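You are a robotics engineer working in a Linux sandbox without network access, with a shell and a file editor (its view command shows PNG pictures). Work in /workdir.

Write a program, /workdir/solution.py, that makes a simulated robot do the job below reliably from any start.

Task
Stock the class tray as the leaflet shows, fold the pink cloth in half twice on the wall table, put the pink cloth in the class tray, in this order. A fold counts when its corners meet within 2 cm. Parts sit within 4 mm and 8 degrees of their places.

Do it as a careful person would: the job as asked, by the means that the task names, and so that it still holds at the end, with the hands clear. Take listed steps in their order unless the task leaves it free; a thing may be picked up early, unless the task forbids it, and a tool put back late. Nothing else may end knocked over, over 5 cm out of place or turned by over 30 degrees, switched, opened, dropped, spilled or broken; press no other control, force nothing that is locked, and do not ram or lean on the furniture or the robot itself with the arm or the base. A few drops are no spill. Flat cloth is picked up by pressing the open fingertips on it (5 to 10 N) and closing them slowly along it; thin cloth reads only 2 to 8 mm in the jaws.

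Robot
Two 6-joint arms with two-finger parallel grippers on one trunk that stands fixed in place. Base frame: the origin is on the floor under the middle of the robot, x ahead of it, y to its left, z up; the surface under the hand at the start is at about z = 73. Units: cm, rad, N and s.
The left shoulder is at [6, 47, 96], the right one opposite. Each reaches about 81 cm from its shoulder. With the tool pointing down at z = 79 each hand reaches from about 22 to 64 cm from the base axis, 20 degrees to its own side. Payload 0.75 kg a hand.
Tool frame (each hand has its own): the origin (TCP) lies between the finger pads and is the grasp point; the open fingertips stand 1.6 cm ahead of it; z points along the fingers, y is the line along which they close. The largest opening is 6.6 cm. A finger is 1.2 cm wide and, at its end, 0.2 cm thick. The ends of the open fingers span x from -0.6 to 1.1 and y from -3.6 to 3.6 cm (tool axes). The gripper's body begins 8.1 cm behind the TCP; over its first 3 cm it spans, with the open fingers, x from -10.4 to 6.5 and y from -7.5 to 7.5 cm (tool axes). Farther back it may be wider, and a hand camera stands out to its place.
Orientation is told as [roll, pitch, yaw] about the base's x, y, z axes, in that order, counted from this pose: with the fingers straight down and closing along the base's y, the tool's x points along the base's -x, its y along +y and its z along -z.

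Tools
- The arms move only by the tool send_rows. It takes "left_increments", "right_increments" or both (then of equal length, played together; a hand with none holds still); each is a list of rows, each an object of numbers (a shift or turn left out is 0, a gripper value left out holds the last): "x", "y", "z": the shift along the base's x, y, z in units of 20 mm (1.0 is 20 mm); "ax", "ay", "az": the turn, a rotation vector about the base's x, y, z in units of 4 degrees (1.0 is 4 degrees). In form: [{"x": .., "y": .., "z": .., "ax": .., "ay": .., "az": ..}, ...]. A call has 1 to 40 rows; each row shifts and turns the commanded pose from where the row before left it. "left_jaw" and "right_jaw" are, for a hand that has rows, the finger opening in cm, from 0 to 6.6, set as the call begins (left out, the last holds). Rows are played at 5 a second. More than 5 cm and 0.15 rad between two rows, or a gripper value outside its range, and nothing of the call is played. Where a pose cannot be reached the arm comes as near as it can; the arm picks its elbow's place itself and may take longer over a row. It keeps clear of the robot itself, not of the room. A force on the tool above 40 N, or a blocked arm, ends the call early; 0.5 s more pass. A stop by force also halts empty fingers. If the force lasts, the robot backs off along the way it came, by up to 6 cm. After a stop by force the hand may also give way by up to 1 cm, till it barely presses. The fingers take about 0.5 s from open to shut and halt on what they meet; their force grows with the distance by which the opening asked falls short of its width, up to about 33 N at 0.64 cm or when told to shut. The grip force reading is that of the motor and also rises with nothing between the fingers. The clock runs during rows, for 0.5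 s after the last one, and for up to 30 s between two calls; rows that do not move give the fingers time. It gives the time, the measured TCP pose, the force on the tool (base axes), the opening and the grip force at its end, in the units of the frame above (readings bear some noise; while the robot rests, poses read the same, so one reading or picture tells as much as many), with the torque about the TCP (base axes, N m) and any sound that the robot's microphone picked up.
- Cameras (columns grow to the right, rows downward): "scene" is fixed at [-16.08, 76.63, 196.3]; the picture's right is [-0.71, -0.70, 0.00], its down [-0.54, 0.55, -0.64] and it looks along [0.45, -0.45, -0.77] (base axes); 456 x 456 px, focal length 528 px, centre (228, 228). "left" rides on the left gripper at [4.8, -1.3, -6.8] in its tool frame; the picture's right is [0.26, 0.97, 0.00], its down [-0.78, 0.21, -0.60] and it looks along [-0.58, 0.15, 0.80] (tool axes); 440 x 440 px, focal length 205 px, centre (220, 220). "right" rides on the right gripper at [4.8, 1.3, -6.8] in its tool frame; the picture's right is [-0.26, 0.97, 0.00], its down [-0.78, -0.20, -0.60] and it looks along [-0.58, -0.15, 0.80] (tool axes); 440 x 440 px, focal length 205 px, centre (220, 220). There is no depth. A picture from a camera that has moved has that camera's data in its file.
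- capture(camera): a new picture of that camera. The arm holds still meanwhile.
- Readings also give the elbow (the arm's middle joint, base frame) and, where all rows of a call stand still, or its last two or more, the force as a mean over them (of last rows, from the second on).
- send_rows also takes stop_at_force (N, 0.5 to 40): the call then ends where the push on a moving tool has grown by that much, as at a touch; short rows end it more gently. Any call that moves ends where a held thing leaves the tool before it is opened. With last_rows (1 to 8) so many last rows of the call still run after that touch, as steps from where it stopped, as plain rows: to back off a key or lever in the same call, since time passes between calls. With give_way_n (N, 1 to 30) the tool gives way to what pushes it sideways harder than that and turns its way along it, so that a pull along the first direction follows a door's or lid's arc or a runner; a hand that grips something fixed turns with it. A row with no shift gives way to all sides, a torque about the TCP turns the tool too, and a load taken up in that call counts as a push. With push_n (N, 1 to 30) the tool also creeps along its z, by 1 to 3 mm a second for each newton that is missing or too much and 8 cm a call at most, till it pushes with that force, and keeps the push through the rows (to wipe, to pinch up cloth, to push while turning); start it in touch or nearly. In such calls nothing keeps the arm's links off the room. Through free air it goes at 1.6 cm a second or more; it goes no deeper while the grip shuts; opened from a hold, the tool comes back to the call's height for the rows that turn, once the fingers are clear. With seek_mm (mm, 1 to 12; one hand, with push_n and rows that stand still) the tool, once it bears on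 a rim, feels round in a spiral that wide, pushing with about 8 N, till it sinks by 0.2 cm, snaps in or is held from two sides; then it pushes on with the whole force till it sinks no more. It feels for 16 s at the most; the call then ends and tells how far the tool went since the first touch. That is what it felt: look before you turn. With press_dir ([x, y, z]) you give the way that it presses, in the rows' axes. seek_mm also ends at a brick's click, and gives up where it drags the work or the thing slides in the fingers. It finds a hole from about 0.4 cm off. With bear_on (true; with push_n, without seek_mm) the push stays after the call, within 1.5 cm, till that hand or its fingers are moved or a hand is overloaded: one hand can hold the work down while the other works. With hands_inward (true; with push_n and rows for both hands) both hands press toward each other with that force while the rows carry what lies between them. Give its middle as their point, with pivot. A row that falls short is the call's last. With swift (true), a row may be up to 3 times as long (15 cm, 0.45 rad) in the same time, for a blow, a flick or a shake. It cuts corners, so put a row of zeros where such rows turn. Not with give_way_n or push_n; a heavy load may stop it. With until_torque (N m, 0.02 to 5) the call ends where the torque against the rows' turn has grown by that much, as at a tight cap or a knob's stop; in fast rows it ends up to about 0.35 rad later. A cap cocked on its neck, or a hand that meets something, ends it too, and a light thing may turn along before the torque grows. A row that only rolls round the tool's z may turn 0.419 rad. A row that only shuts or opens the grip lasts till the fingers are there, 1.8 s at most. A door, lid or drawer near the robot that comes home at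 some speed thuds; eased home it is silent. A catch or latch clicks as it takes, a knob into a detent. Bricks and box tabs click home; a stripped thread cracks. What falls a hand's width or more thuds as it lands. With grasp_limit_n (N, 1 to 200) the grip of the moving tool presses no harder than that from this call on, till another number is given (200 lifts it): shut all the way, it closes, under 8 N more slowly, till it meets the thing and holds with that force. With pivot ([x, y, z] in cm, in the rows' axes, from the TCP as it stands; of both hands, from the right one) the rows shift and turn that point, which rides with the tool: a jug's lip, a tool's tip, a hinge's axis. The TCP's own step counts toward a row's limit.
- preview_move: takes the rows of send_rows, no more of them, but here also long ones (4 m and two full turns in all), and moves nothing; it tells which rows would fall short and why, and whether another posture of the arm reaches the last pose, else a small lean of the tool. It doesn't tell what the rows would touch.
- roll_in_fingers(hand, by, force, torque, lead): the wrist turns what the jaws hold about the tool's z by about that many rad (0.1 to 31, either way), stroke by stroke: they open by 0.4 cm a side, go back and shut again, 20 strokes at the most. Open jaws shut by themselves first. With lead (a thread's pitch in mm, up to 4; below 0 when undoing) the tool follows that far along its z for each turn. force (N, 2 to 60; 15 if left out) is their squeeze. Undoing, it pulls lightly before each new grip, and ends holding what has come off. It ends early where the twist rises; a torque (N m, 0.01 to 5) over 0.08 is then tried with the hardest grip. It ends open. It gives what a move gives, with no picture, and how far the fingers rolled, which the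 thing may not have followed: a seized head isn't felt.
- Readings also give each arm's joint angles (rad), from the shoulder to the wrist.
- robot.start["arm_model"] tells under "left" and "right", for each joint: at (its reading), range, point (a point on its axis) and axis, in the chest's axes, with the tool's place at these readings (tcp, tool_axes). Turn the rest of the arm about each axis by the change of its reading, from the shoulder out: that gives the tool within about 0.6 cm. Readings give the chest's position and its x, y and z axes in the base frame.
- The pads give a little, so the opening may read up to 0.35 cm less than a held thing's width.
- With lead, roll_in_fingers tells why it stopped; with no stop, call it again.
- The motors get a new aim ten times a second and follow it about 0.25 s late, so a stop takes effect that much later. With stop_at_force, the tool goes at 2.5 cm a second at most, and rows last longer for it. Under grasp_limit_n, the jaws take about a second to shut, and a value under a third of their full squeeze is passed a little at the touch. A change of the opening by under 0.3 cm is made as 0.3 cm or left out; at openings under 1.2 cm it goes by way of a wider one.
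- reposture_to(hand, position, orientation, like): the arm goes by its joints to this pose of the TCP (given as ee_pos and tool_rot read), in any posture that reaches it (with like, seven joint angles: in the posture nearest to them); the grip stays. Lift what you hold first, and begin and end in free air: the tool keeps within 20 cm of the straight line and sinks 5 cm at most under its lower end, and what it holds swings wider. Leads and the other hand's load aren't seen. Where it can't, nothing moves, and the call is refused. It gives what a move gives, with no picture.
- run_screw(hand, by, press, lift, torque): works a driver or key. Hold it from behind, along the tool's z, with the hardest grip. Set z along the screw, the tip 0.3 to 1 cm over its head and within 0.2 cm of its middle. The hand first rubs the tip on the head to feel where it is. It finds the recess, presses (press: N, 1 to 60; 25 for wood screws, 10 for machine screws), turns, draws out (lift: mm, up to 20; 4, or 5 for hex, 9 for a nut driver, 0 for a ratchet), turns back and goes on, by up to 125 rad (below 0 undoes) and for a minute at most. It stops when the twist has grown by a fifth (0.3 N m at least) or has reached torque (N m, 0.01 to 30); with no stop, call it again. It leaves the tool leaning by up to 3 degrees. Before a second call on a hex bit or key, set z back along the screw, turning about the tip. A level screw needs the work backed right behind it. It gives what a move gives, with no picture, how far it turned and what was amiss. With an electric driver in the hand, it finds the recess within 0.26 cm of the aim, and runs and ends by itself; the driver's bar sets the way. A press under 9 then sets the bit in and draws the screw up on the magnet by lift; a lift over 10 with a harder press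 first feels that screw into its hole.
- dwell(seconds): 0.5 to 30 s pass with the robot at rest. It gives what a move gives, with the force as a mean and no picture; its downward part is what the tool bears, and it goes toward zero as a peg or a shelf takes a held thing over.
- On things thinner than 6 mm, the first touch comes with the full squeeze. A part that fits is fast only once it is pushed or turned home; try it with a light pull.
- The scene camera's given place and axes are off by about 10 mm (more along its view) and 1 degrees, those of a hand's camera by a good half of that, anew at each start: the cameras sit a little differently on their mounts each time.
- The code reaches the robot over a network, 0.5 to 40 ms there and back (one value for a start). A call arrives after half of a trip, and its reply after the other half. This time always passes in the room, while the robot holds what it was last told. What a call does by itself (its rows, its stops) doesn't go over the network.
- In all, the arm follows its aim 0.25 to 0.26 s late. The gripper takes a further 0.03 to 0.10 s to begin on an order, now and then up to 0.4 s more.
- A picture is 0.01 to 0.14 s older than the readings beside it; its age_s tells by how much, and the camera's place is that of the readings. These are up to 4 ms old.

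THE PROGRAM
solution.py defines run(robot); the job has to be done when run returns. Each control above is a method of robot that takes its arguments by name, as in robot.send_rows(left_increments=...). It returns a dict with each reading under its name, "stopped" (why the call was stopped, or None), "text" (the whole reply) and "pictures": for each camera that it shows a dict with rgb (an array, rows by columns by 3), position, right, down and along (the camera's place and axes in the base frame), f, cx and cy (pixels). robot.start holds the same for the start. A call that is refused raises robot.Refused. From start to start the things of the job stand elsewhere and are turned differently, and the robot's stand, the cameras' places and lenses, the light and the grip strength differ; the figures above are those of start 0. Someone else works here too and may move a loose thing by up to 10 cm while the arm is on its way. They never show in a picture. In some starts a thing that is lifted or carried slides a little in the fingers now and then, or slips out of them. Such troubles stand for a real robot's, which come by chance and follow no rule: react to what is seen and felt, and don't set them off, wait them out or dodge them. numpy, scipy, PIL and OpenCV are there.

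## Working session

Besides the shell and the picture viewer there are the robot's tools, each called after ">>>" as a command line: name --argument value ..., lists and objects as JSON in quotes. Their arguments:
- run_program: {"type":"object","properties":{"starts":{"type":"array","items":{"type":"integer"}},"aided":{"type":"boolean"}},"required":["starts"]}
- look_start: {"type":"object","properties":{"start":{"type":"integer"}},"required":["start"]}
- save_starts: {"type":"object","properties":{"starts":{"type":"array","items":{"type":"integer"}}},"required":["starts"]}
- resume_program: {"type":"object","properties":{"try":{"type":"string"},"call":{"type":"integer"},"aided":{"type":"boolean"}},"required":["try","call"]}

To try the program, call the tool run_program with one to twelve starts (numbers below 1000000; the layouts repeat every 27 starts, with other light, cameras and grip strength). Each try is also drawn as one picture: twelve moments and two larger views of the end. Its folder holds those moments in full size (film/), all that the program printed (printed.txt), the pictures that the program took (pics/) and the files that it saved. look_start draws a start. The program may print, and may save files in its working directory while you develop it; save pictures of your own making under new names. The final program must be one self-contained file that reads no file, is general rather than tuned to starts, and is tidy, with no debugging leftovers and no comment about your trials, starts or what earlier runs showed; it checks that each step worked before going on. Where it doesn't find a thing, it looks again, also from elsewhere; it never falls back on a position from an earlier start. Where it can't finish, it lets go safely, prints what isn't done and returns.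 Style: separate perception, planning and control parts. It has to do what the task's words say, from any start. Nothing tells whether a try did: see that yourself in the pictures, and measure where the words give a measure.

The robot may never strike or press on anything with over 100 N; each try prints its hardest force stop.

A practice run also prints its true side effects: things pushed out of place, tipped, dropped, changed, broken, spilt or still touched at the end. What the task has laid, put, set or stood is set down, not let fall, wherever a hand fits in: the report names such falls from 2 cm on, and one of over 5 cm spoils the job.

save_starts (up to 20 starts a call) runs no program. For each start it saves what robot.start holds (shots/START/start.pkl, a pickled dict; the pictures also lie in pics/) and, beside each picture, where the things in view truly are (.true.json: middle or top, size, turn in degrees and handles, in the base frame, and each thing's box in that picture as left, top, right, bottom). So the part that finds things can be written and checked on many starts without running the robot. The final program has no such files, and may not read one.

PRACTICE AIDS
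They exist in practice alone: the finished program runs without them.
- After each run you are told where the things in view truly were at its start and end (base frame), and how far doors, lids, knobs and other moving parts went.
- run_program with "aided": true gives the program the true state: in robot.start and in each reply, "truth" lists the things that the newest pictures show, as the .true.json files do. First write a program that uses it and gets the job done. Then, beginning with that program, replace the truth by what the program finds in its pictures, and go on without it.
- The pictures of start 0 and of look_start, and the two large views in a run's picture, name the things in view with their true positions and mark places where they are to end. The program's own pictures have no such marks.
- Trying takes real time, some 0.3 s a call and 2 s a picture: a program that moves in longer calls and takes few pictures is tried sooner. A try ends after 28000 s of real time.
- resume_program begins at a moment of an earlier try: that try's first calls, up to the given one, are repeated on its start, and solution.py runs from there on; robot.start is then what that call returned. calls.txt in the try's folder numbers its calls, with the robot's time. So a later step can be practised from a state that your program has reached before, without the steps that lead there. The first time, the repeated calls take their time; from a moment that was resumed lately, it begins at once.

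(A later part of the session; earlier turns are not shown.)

View /workdir/v/m.png

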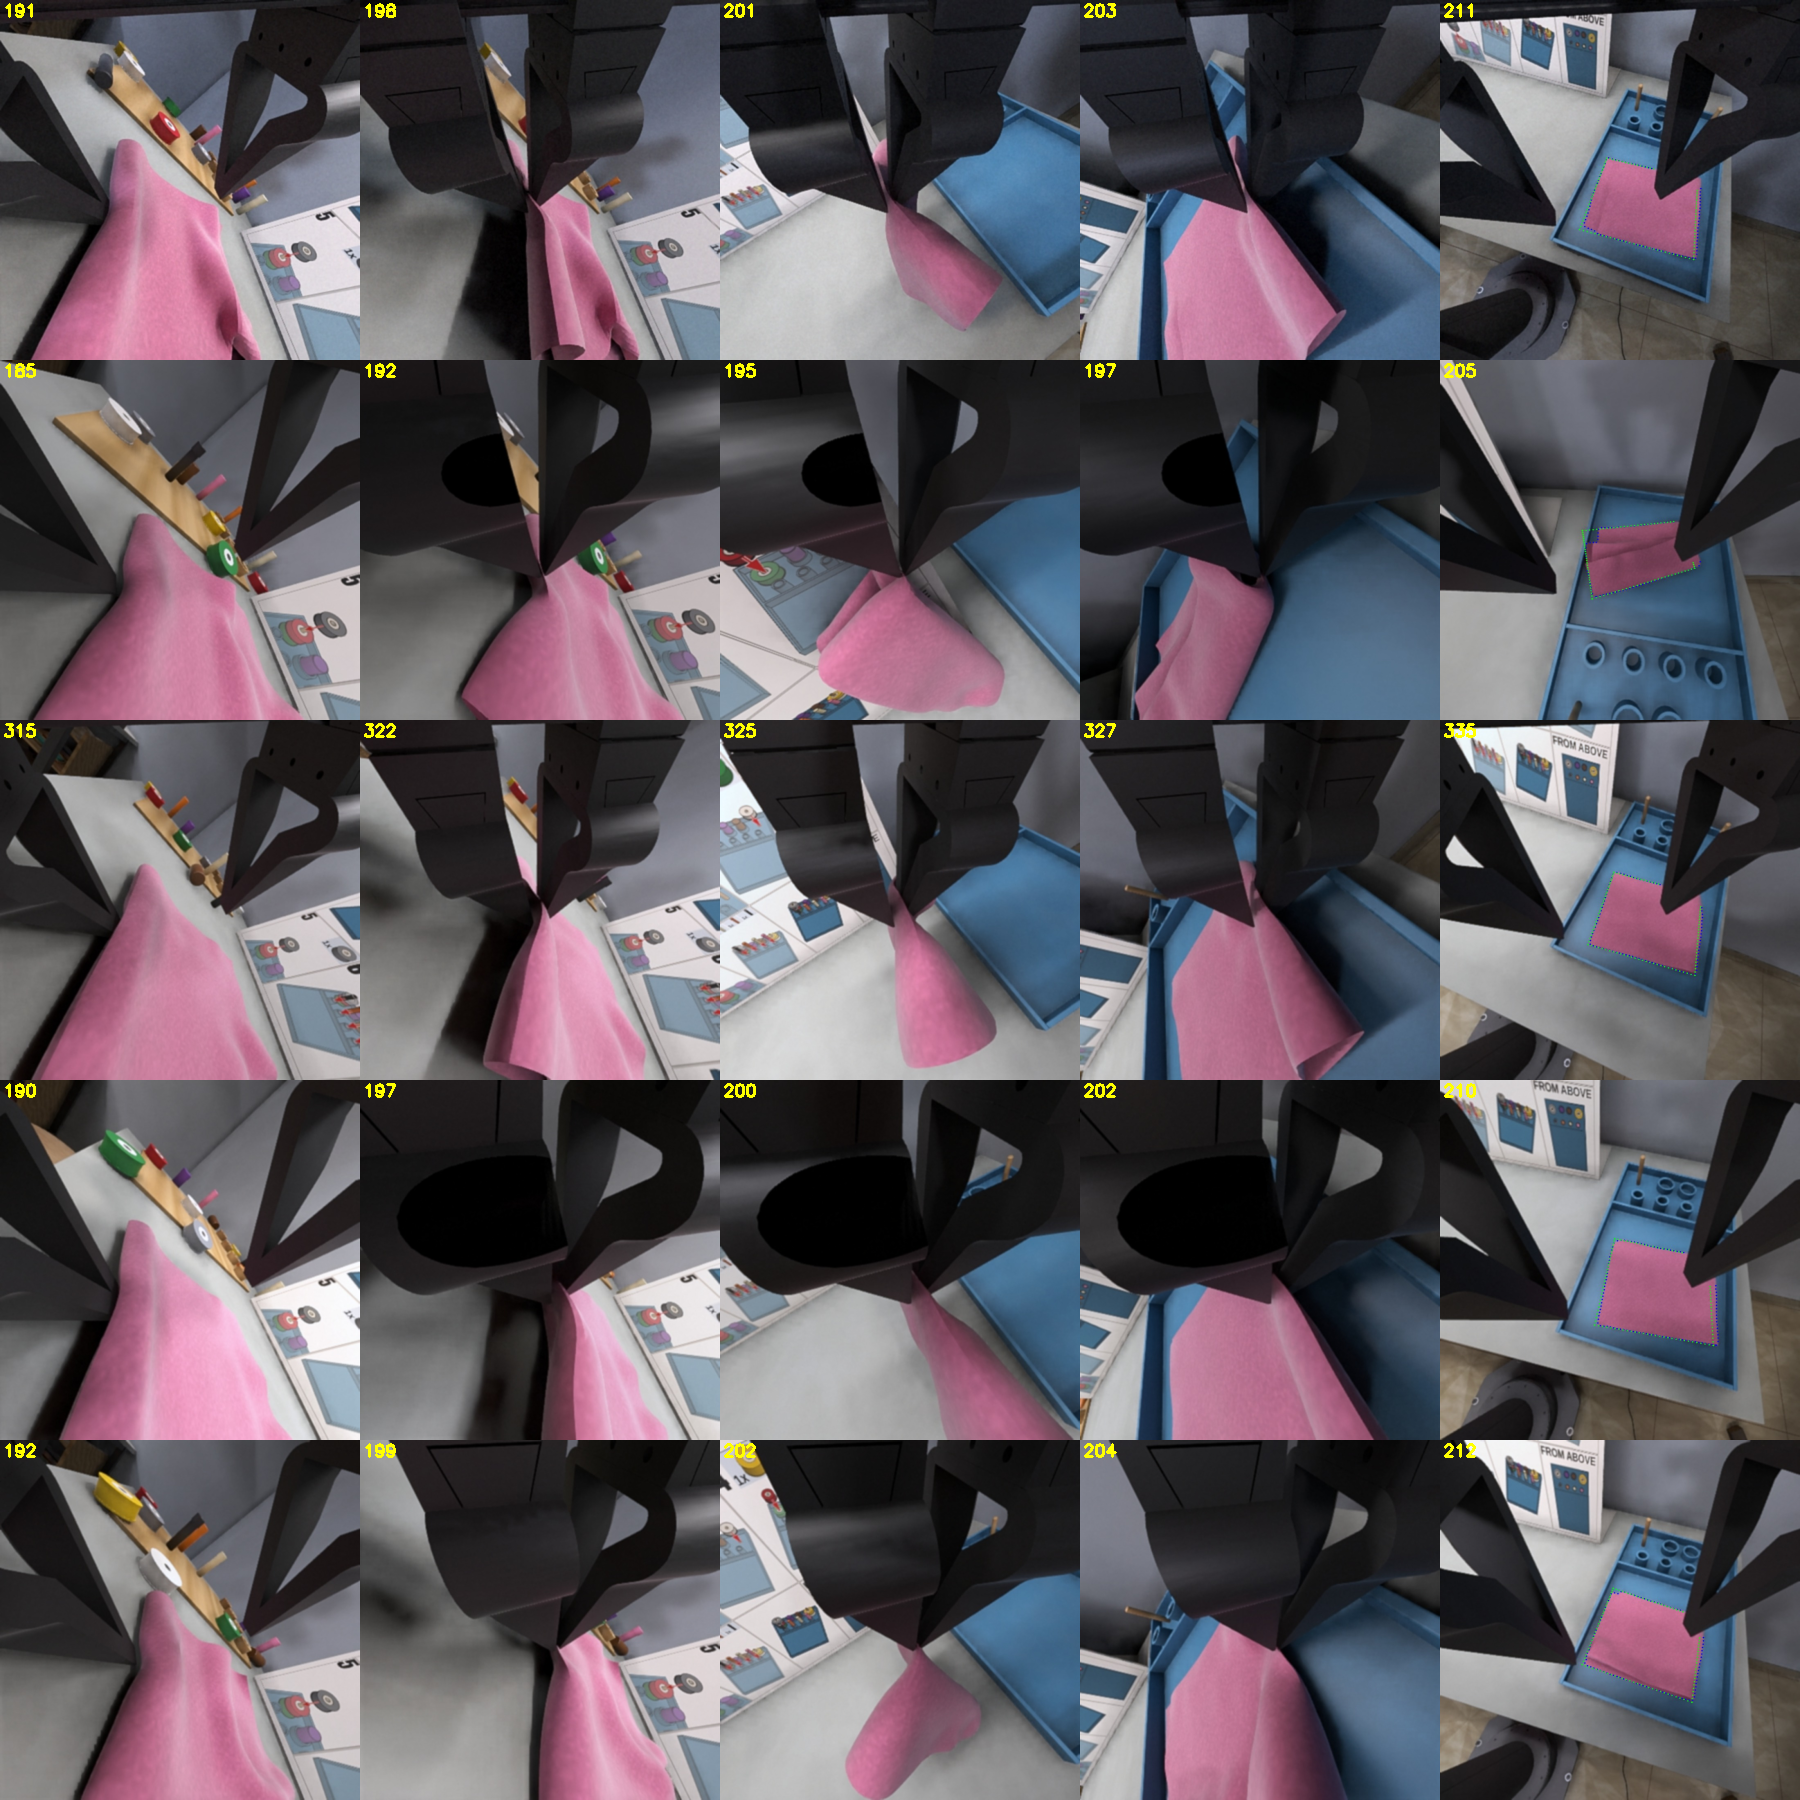

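```bash
cd /workdir && wc -l src/*.py exp/*.py && cat src/i_fold.py
```

```text
   218 src/a_head.py
   167 src/b_view.py
   161 src/c_cloth.py
   316 src/d_parts.py
   201 src/e_room.py
   246 src/h_plan.py
   164 src/i_fold.py
   245 src/m_arm.py
   166 src/p_job.py
   258 src/q_stock.py
   256 src/r_fold.py
    45 exp/cl.py
    42 exp/cl2.py
    26 exp/collect.py
    13 exp/collect2.py
    61 exp/common.py
    77 exp/dbg.py
    35 exp/f1.py
    59 exp/fold1.py
    89 exp/fold2.py
    62 exp/fold3.py
    24 exp/fold4.py
    58 exp/fold5.py
    53 exp/fold6.py
    59 exp/fold7.py
    57 exp/h.py
    15 exp/j1.py
     7 exp/j2.py
    32 exp/p1.py
    35 exp/p10.py
    18 exp/p11.py
    57 exp/p12.py
    28 exp/p13.py
    30 exp/p14.py
    34 exp/p15.py
    11 exp/p16.py
    10 exp/p17.py
    39 exp/p18.py
    40 exp/p19.py
    20 exp/p2.py
    36 exp/p20.py
    36 exp/p20_good.py
    36 exp/p3.py
    66 exp/p4.py
    30 exp/p5.py
    25 exp/p6.py
    47 exp/p7.py
    27 exp/p8.py
    16 exp/p9.py
     7 exp/s1.py
    14 exp/s2.py
    13 exp/t1.py
     6 exp/t2.py
    21 exp/t3.py
    14 exp/t4.py
     9 exp/x1.py
  3937 total
# ======================================================================================
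# Planning: the cloth
# ======================================================================================

AHEAD, LEFT = np.eye(3)[:2]
PINCH_INSET, PINCH_OPENING = 1.1, 3.2  # how far inside its edge the cloth is pinched, and how much goes into the jaws
OVERHANG, CREASE_Y, PACKET_END = 2.2, 4.0, 53.0
FLAP = np.array([2.2, 3.1, -1.2])  # where the open corner comes to lie, from the left fingertips that let it go
CREASE_TILT, EDGE_TILT, SCOOP_TILT = 40, 50, 52
SCOOP_DEPTH, SPINE_BITE = 2.2, 3.1  # how far a finger slides under the packet on the table, and once it has risen


def tip_pose(kinematics, point, axes, toward=None, tip=TIP):
    """The fingertips at a point, leaning as far as the arm needs: toward the given way, else away from the shoulder."""
    toward = heading(bearing(point - kinematics.shoulder)) if toward is None else toward
    for lean in np.radians(np.arange(70)):
        leaning = rot(np.cross(toward, UP) * lean) @ axes
        pose = Pose(point - leaning @ tip, leaning)
        if kinematics.wrist_range(pose) < 59.0 and kinematics.inverse(pose)[1] < 1.17:
            break
    return pose


def keyed(keys, count):
    """So many steps along straight lines through the keys, the first key left out."""
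    shares = np.linspace(0, len(keys) - 1, count + 1)[1:]
    return np.array([np.interp(shares, np.arange(len(keys)), column) for column in np.transpose(keys)]).T


def eased(count):
    return (1 - np.cos(np.linspace(0, pi, count))) / 2


def plan_slide(kinematics, room, near_edge):
    """For each hand, where to press on the cloth and how to slide it, so that its near edge comes to this x."""
    slides = []
    for arm, near, far in zip(kinematics, room.cloth[[3, 0]], room.cloth[[2, 1]]):
        shift, inward = (near_edge - near[0]) * AHEAD, 3.0 * arm.sign * LEFT
        leading, trailing = (far, near) if near_edge > room.cloth[[3, 0], 0].mean() else (near, far)
        for back in np.arange(3.5, 12):
            point = leading + back * unit(trailing - leading) + inward
            farthest = point + np.maximum(shift, 0)
            ends = [tip_pose(arm, farthest, rot_y(-lean) @ tool_axes(bearing(farthest - arm.shoulder))) for lean in np.radians([0, 10, 20])]
            ends = [end for end in ends if clearance(end, 0.0, room.fixtures()) > 1.5]
            if ends and ends[0].R[2, 2] < -0.85:
                break
        slides.append((ends[0].shifted(point - farthest), shift - 0.2 * inward))
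    return slides


def plan_pinches(kinematics, corners):
    """Both hands on the line that halves the cloth, closing across it, their cameras to the right."""
    ends = (corners[2] + corners[3]) / 2, (corners[0] + corners[1]) / 2
    along = unit(ends[1] - ends[0])
    return [tip_pose(arm, end + PINCH_INSET * inward, tool_axes(bearing(-along)), inward)
            for arm, end, inward in zip(kinematics, ends, (along, -along))]


def holding_pose(kinematics, point, tilt, roll=0.0, opening=0.0):
    """The fingers slanting toward the other hand, the lower fingertip at the point; a roll turns what they hold over, away from the robot."""
    side = kinematics.sign
    axes = tool_axes(side * radians(83), radians(tilt), -side * radians(90 + roll))
    return tip_pose(kinematics, point, axes, tip=TIP - [0, side * opening / 2, 0])


def plan_first_fold(kinematics, pinches, hang, table_front):
    """Three pairs of paths: lift the cloth until it hangs double, turn it by a quarter, and lay it down to the right.

    The strip then runs away from the robot, and its near end sticks out over the table's edge.
    """
    tips = [pinch(TIP) for pinch in pinches]
    middle, span, sweep = np.mean(tips, 0), norm(tips[0] - tips[1]) / 2 + 0.35, 7.5 + (hang - 2.8) / 0.9
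    end = np.array([table_front - OVERHANG + PINCH_INSET + span, CREASE_Y, CLOTH_Z])
    lifted, top = middle + (hang + 3) * UP - 2 * LEFT, end + sweep * LEFT + (hang + 2) * UP

    def poses(centre, turned, laid):
        half = span * heading((1 - turned) * bearing(tips[0] - tips[1]))
        axes = [pinch.toward(Pose(pinch.p, last), turned).R for pinch, last in zip(pinches, (tool_axes(0, radians(33)), tool_axes(0)))]
        return (tip_pose(kinematics[0], centre + half, axes[0]),
                tip_pose(kinematics[1], centre - half, rot(AHEAD * radians(CREASE_TILT) * laid) @ axes[1]))

    stages = ([poses(middle + s * (lifted - middle), 0, 0) for s in np.linspace(0.4, 1, 8)],
              [poses(lifted + s * (top - lifted), s, 0) for s in np.r_[eased(28), np.ones(5)]],
              [poses(end + (1 - s) * sweep * LEFT + np.interp(s * sweep, [0, 1.5, 7.5, sweep], [hang + 0.6, hang - 0.7, hang - 1.5, 1.3]) * UP, 1, s)
               for s in np.linspace(0, 1, 25)])
    return [list(zip(*stage)) for stage in stages]


def plan_edge_scoop(kinematics, edge, roll):
    """Two paths for the left hand: down beside cloth that sticks out over the table's edge, then under it and up.

    A roll takes the hand's camera farther from the robot's body.
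    """
    down = [(-1.9, 6, 6, 43, 1), (-2.0, 4, 1, 43, 1), (-1.9, 2.5, -2.2, 43, 1)]
    under = [(-1.7, -0.3, -2.5, 43, 1), (-1.6, -1.7, -2.5, 43, 1), (-1.5, -2.0, -0.6, 46, 1), (-1.2, -2.4, 0.4, EDGE_TILT, 0.5),
             (-0.4, -2.7, 0.4, EDGE_TILT, 0)]
    return [[holding_pose(kinematics, edge + place, tilt, share * roll, 6.0) for *place, tilt, share in keys] for keys in (down, under)]


class SecondFold:
    """Paths for two hands that hold the strip's near corners and turn them over like a page.

    A key is the place of the left fingertips, their tilt, the hands' roll, and the angle by which the held end has turned.
    """

    def __init__(self, kinematics, tips):
        self.kinematics, self.start = kinematics, tips[0]
        self.apart = np.array([PINCH_INSET - 1.0, tips[1][1] - tips[0][1] + 0.3, 0])

    def paths(self, keys, count, yaw=0.0):
        pairs = []
        for (*point, tilt, roll, turned), share in zip(keyed(keys, count), np.linspace(0, 1, count)):
            apart = rot_z(yaw * share) @ rot_y(radians(turned)) @ self.apart
            pairs.append((holding_pose(self.kinematics[0], np.array(point), tilt, roll),
                          holding_pose(self.kinematics[1], point + apart, CREASE_TILT, min(roll, 145))))
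        return list(zip(*pairs))

    def key(self, x, height, *angles):
        return (x, self.start[1], TABLE_Z + height, *angles)

    def lift(self, far_end):
        """Lifting the held end draws the far one to the packet's place; then the hands pass over the line of the fold."""
        x, half, height = self.start[0], (far_end - self.start[0] - FLAP[0]) / 2, far_end - PACKET_END + 5.8
        fold, top = PACKET_END - half - FLAP[0], self.key(x, height, 45, 55, 60)
        up = self.paths([(*self.start, EDGE_TILT, 0, 0), self.key(x + 0.3, 0.5 * height, 46, 30, 35), top], 16)
        over = self.paths([top, self.key(fold, half + 0.6, 42, 90, 90), self.key(fold + 0.38 * half, 0.88 * half, 42, 105, 110),
                           self.key(fold + 0.62 * half, 0.6 * half, 42, 120, 130)], 24)
        return up, over

    def close(self, here, corner, yaw):
        goal = corner - rot_z(yaw) @ FLAP
        between = 0.25 * here + 0.75 * goal + 0.8 * UP
        return self.paths([(*here, 42, 120, 130), (*between, 46, 160, 160), (*goal, EDGE_TILT, 180, 180)], 16, yaw)


def scooping_pose(kinematics, point, azimuth, tilt, opening=0.0):
    """The right hand with its fingers slanting toward the azimuth, the lower fingertip at the point; the wrist stays near its middle."""
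    side = 1 if azimuth < pi / 4 else -1
    return tip_pose(kinematics, point, tool_axes(azimuth, radians(tilt), side * pi / 2), tip=TIP + [0, side * opening / 2, 0])


def plan_scoop(kinematics, corners):
    """The point of the packet's spine to take and the azimuth to come from, as near the middle and as square as the arm's reach allows."""
    for step in range(8):
        spine = (corners[0] + corners[3]) / 2 + 0.3 * step * unit(corners[0] - corners[3])
        azimuth = radians(12 + 2.5 * step)
        pose = scooping_pose(kinematics, spine + SCOOP_DEPTH * heading(azimuth), azimuth, SCOOP_TILT, 6.6)
        if pose.R[2, 2] < 0.001 - cos(radians(SCOOP_TILT)) and kinematics.inverse(pose)[1] < 1.15:
            break
    return spine, azimuth


def plan_stowing(kinematics, tray, grip, azimuth, hang):
    """Two paths for the right hand: lift the packet by its spine and turn it, then trail it over the tray's left rim and lay it down."""
    across = wrap(2 * bearing(tray.pose.R[:, 0])) / 2 + pi / 2
    middle = tray.pose([tray.COMPARTMENT, 0, tray.FLOOR])
    lift = [scooping_pose(kinematics, grip + ahead * heading(azimuth) + z * UP, azimuth, tilt)
            for ahead, z, tilt in ((1, 4, 45), (3, 10, 35), (5, hang + 4, 20))]
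    lay = [scooping_pose(kinematics, middle + v * heading(across) + z * UP, across - 0.6 * azimuth, tilt)
           for v, z, tilt in ((19, hang + 3.5, 15), (14, hang - 0.5, 25), (8, 0.62 * hang, 35), (1, 0.4 * hang, 43),
                              (-3.4, 3.2, 46), (-5.8, 1.7, 46), (-6.1, 1.0, 46))]
    return lift + lay[:1], lay[1:]
```

```bash
cd /workdir && cat src/r_fold.py && cat exp/s2.py
```

```text
# ======================================================================================
# The job: the cloth
# ======================================================================================

STRETCH = 0.9
STRIP_LOOKS = [(17, 22, 92, 0, 5, 0), (6, 22, 90, 0, 0, 0)]


class Folder:
    """Shifts the cloth, folds it twice and lays it in the tray."""

    def __init__(self, station):
        self.station, self.room = station, station.room
        self.left, self.right = self.arms = station.arms
        self.kinematics = [arm.kinematics for arm in self.arms]
        self.size = cloth_size(self.room.cloth)
        self.hang = (self.size[0] - PINCH_OPENING) / 2 + 0.3

    def touch_down(self, poses, opening, force):
        """Bring both hands down on the cloth until they press on it and hold it taut between them."""
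        for arm, pose in zip(self.arms, poses):
            self.station.travel(arm, pose.shifted(-7 * arm.kinematics.sign * LEFT), jaw=opening)
        glide(self.arms, [pose.shifted(3 * UP) for pose in poses], 2.5)
        glide(self.arms, [pose.shifted(1.0 * UP) for pose in poses], 0.7)
        for arm, pose in 2 * list(zip(self.arms, poses)):
            miss = (pose(TIP) - arm.pose(TIP)) * [1, 1, 0]
            if norm(miss) > 0.2:
                arm.nudge(TIP, arm.pose(TIP) + miss)
        glide(self.arms, [pose.shifted(0.4 * UP) for pose in poses], 0.2)
        glide(self.arms, [pose.shifted(-0.2 * UP) for pose in poses], 0.2)
        press({arm: [{"y": -arm.kinematics.sign * STRETCH / 4 / ROW_SHIFT}] * 4 + [{}] for arm in self.arms}, force)

    def lift_off(self, height):
        glide(self.arms, [arm.pose.shifted(height * UP) for arm in self.arms], 1.0)

    def slide(self, near_edge):
        poses, shifts = zip(*plan_slide(self.kinematics, self.room, near_edge))
        self.touch_down(poses, 0.0, 4)
        say('  pressed', [(a.pose.p - p.p, a.force[2].item()) for a, p in zip(self.arms, poses)], shifts)  #D
        press({arm: [dict(zip("xyz", (shift / ROW_SHIFT / 8).tolist()))] * 8 + [{}] for arm, shift in zip(self.arms, shifts)}, 4)
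        say('  slid', [(a.pose.p - p.p, a.force[2].item()) for a, p in zip(self.arms, poses)])  #D
        self.lift_off(4)
        self.station.look_for_cloth()

    def clear_front_strip(self):
        """Slide the open cloth back until a spool has room in front of it."""
        for _ in range(3):
            say('strip', *bare_spot(self.room), tcloth())  #D
            if bare_spot(self.room)[1] > 5.8:
                return
            self.slide(self.room.low[0] + 6.8)

    def draw_near(self):
        """Slide the open cloth forward, off the leaflet's foot; that also smooths it."""
        self.station.look_for_cloth()
        for _ in range(2):
            if self.room.cloth[[0, 3], 0].mean() > self.room.low[0] + 2.5:
                self.slide(self.room.low[0] + 0.7)

    def aim_pinches(self):
        """Each hand looks from above its own end of the cloth, so that its camera's errors are its own."""
        corners = self.room.cloth.copy()
        for arm, pose, own_end in zip(self.arms, plan_pinches(self.kinematics, corners), ([2, 3], [0, 1])):
            self.station.travel(arm, pose.shifted(15 * UP), jaw=6.6)
            seen = find_cloth([arm.look()])
            dbgcloth('aim', seen - corners)  #D
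            if abs(seen - corners)[own_end].max() < 1.5:
                corners[own_end] = seen[own_end]
        return plan_pinches(self.kinematics, corners)

    @staticmethod
    def holds_cloth(arm):
        return 0.05 < arm.width < 1.0

    @staticmethod
    def shut(arm):
        """Grip cloth; a bunch that keeps the fingers apart gets a chance to settle."""
        arm.jaws(0.0, 3)
        for _ in range(2):
            if arm.width > 0.55:
                say('  JAM', arm.width)  #D
                arm.jaws(1.8, 3)
                arm.jaws(0.0, 5)

    def pinch(self):
        """Pinch up both ends of the line that halves the cloth; gives the hands' poses there."""
        for _ in range(4):
            self.draw_near()
            poses = self.aim_pinches()
            c0 = own()  #D
            self.touch_down(poses, PINCH_OPENING, 10)
            level_fingertips(self.arms, 10)
            press({arm: [{}] * 10 for arm in self.arms}, 10, jaw=0.0, grasp_limit_n=7.5)
            play({arm: [{}] * 3 for arm in self.arms}, 0.0, grasp_limit_n=200)
            say('  grab', [(a.pose.p - p.p, a.width, round(degrees(acos(-p.R[2, 2])))) for a, p in zip(self.arms, poses)])  #D
            self.right.look(); dbg(None, '', None); say('P pinch', PINCH_OPENING, None if c0 is None else (own() - c0)[[0, 3, 1, 2], 0])  #D
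            self.lift_off(3)
            glide(self.arms, [pose.shifted(5 * UP) for pose in poses], 1.0)
            self.right.look(); c0 = own(); say('P tent', [a.width for a in self.arms], None if c0 is None else np.array([2 * (c0[i, 0].mean() - a.pose(TIP)[0]) for a, i in zip(self.arms, ([0, 3], [1, 2]))]))  #D
            if all(map(self.holds_cloth, self.arms)):
                return poses
            say('TROUBLE pinch')  #D
            glide(self.arms, [pose.shifted(1.0 * UP) for pose in poses], 1.0)
            play({arm: [{}] * 4 for arm in self.arms}, 6.6)
            self.lift_off(6)
        raise Trouble("the cloth could not be pinched up")

    def lead(self, paths):
        done = move_together(self.arms, paths)
        say('  led', [(a.pose.p - p[-1].p, a.width) for a, p in zip(self.arms, paths)])  #D
        if not done or not all(map(self.holds_cloth, self.arms)):
            raise Trouble("the cloth slipped out of the fingers")

    @staticmethod
    def withdraw(arm, opening, shift):
        """Open the fingers and draw them out of the cloth."""
        arm.jaws(opening, 3)
        arm.move(arm.pose.shifted(shift), step=1.0)
        arm.move(arm.pose.shifted(8 * UP), step=2.0)

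    def look_at_strip(self, places):
        front = self.room.low[0]
        views = []
        for place in places:
            self.station.go(self.left, look_pose(self.left, front + place[0], *place[1:]), jaw=6.6)
            views.append(self.left.look())
        dbgcloth('strip', find_cloth(views))  #D
        return find_cloth(views)

    def first_fold(self):
        """Halve the cloth and draw its near end over the table's edge; the right hand keeps its hold. Gives the strip's corners."""
        front = self.room.low[0]
        for paths in plan_first_fold(self.kinematics, self.pinch(), self.hang, front):
            self.lead(paths)
            shot('f1', self.left, (self.left.pose(TIP) + self.right.pose(TIP)) / 2)  #D
        self.withdraw(self.left, 2.5, -3 * self.left.pose.R[:, 2])
        corners = self.look_at_strip(STRIP_LOOKS)
        for _ in range(3):
            missing = corners[3, 0] - (front - OVERHANG - 0.2)
            say('  missing', missing)  #D
            if not missing > 0.25:
                break
            self.right.move(self.right.pose.shifted(-min(1.2 * missing, 2.0) * AHEAD), step=0.5)
            corners = self.look_at_strip(STRIP_LOOKS[::-1])
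        return corners

    def take_open_corner(self, corners):
        """Reach under the open corner where it sticks out over the table's edge, and grip both layers."""
        arm = self.left
        edge = np.array([self.room.low[0], corners[3, 1] - 0.6, TABLE_Z])
        scoops = [plan_edge_scoop(arm.kinematics, edge, roll) for roll in (8, 20, 30, 40)]
        self.station.go(arm, scoops[0][0][0], jaw=6.0)
        down, under = next((scoop for scoop in scoops if arm.can_follow(scoop[0] + scoop[1])), scoops[-1])
        say('  scoop', scoops.index([down, under]))  #D
        arm.move(*down, step=1.2)
        arm.move(*under, step=0.6)
        shot('under', arm, edge, under[-1])  #D
        for opening, rise in ((3.6, 0.5), (1.6, 0.8), (0.0, 1.0)):
            arm.move(holding_pose(arm.kinematics, edge + [-0.4, -2.7, rise], EDGE_TILT, 0, opening), step=1.0, jaw=opening)
        self.shut(arm)
        shot('shut', arm, edge)  #D
        if not self.holds_cloth(arm):
            raise Trouble("the left hand could not take the cloth's corners")

    def second_fold(self, strip):
        """Gives the middle of the packet."""
        self.take_open_corner(strip)
        tips = [arm.pose(TIP) for arm in self.arms]
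        plan = SecondFold(self.kinematics, tips)
        for paths in plan.lift(strip[2, 0]):
            self.lead(paths)
        view, corner = self.left.look(), np.array([PACKET_END, strip[2, 1] + 2.0, CLOTH_Z])
        seen, end = open_corner(view, corner), find_cloth([view], self.left.pose(TIP)[0] + 2.5)
        dbgcloth('free end', np.array([seen, end[1], end[2]]))  #D
        corner = corner if np.isnan(seen).any() else seen
        yaw = np.clip(np.nan_to_num(bearing(corner - end[1]) - pi / 2), -0.15, 0.15)
        self.lead(plan.close(self.left.pose(TIP), corner, yaw))
        seen = open_corner(self.left.look(), corner)
        miss = (seen - rot_z(yaw) @ FLAP - self.left.pose(TIP)) * [1, 1, 0]
        dbgcloth('corner', np.array([seen, miss]))  #D
        if 0.3 < norm(miss) < 2.5:
            glide(self.arms, [arm.pose.shifted(miss) for arm in self.arms], 0.4)
        shot('closed', self.left, corner)  #D
        self.withdraw(self.right, 2.0, [0, -3.5, 1.5])
        self.station.go(self.right, self.right.pose.shifted(-12 * LEFT))
        self.withdraw(self.left, 1.5, [0, 4.0, 1.5])
        shot('done', self.left, corner)  #D
        return corner - [self.size[1] / 4, self.size[0] / 4, 0]

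    def find_packet(self, near):
        """The corners of the twice folded cloth, which should lie near this point."""
        views = []
        for pose in looks_round(self.right.kinematics, self.room, near):
            self.station.travel(self.right, pose, jaw=6.6)
            views.append(self.right.look())
            corners = find_cloth(views)
            dbgcloth('packet', corners)  #D
            if len(views) > 1 and not np.isnan(corners).any():
                return corners
        raise Trouble("the folded cloth is nowhere to be seen")

    def fold(self):
        """Gives the corners of the packet."""
        corners = self.find_packet(self.second_fold(self.first_fold()))
        say('packet size', cloth_size(corners) - self.size[::-1] / 2)  #D
        if abs(cloth_size(corners) - self.size[::-1] / 2).max() > 2.5:
            raise Trouble("the second fold did not come out even")
        return corners

    def work_upper_finger(self, point, azimuth, tilt, openings):
        """Open or shut the right hand while its lower finger stays where it is."""
        for opening in openings:
            self.right.move(scooping_pose(self.right.kinematics, point, azimuth, tilt, opening), step=1.0, jaw=opening)

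    def scoop(self, corners):
        """Slip a finger under the packet's spine and grip it; gives the place and the azimuth of the grip."""
        arm = self.right
        spine, azimuth = plan_scoop(arm.kinematics, corners)
        before, under = (scooping_pose(arm.kinematics, spine + u * heading(azimuth), azimuth, SCOOP_TILT, 6.6) for u in (-1.5, SCOOP_DEPTH))
        say('  clear', degrees(azimuth), clearance(before, 6.6, self.room.fixtures()), arm.kinematics.inverse(before))  #D
        self.station.travel(arm, before, jaw=6.6)
        arm.move(before.shifted(2.5 * UP), step=2.0)
        arm.move(before, step=1.0)
        say('  low', arm.pose.p - before.p, arm.force)  #D
        arm.move(under, step=0.6)
        say('  under', arm.pose.p - under.p, arm.force); shot('under', arm, spine)  #D
        grip = spine + SPINE_BITE * heading(azimuth)
        for opening, rise in ((6.6, 0.7), (4.5, 1.1), (2.5, 1.45), (1.2, 1.7), (0.0, 1.7)):
            self.work_upper_finger(grip + rise * UP, azimuth, SCOOP_TILT, [opening])
        self.shut(arm)
        shot('spine', arm, spine)  #D
        return grip, azimuth

    def stow(self, corners):
        arm, tray = self.right, self.room.tray
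        for _ in range(3):
            grip, azimuth = self.scoop(corners)
            if self.holds_cloth(arm):
                break
            self.withdraw(arm, 3.0, 0.5 * UP - 3.5 * heading(azimuth))
            corners = self.find_packet(corners.mean(0))
        else:
            raise Trouble("the folded cloth could not be picked up")
        for path in plan_stowing(arm.kinematics, tray, grip, azimuth, cloth_size(corners)[0] - SPINE_BITE):
            if not arm.move(*path, step=1.2) or not self.holds_cloth(arm):
                raise Trouble("the cloth slipped out of the fingers")
            shot('stow', arm, tray.pose([tray.COMPARTMENT, 0, 0]))  #D
        azimuth = bearing(path[-1].R[:, 2])
        self.work_upper_finger(path[-1](TIP), azimuth, 46, (1.5, 3.0))
        arm.move(arm.pose.shifted(2.5 * UP - 3.5 * heading(azimuth)), step=1.0)
        corners = self.find_packet(tray.pose([tray.COMPARTMENT, 0, 0]))
        say('stowed', tray.pose.local(corners)[:, :2].ravel(), tcloth())  #D
        if not tray.contains(corners):
            raise Trouble("the cloth does not lie wholly in the tray's big compartment")


def go(robot):
    no=int(os.getcwd().split('start')[-1])
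    st=Station(robot);st.get_to_know_room();G['room']=r=st.room
    say('room',robot.n,r.low,r.tray and r.tray.fit,len(r.parts),np.degrees(st.left.offsets),np.degrees(st.right.offsets))
    S=Stocker(st);F=Folder(st);P=leaflet_parts()
    F.clear_front_strip()
    if no<270:
        for p in P:
            try: S.stock(p);say('DONE',p,robot.n,robot.t,tcloth())
            except Trouble as t: say('FAILED',p,t);return
    c=F.fold();say('DONE fold',robot.n)
    keep(st,F,c)
    F.stow(c);say('DONE stow',robot.n)
    st.let_go()
```

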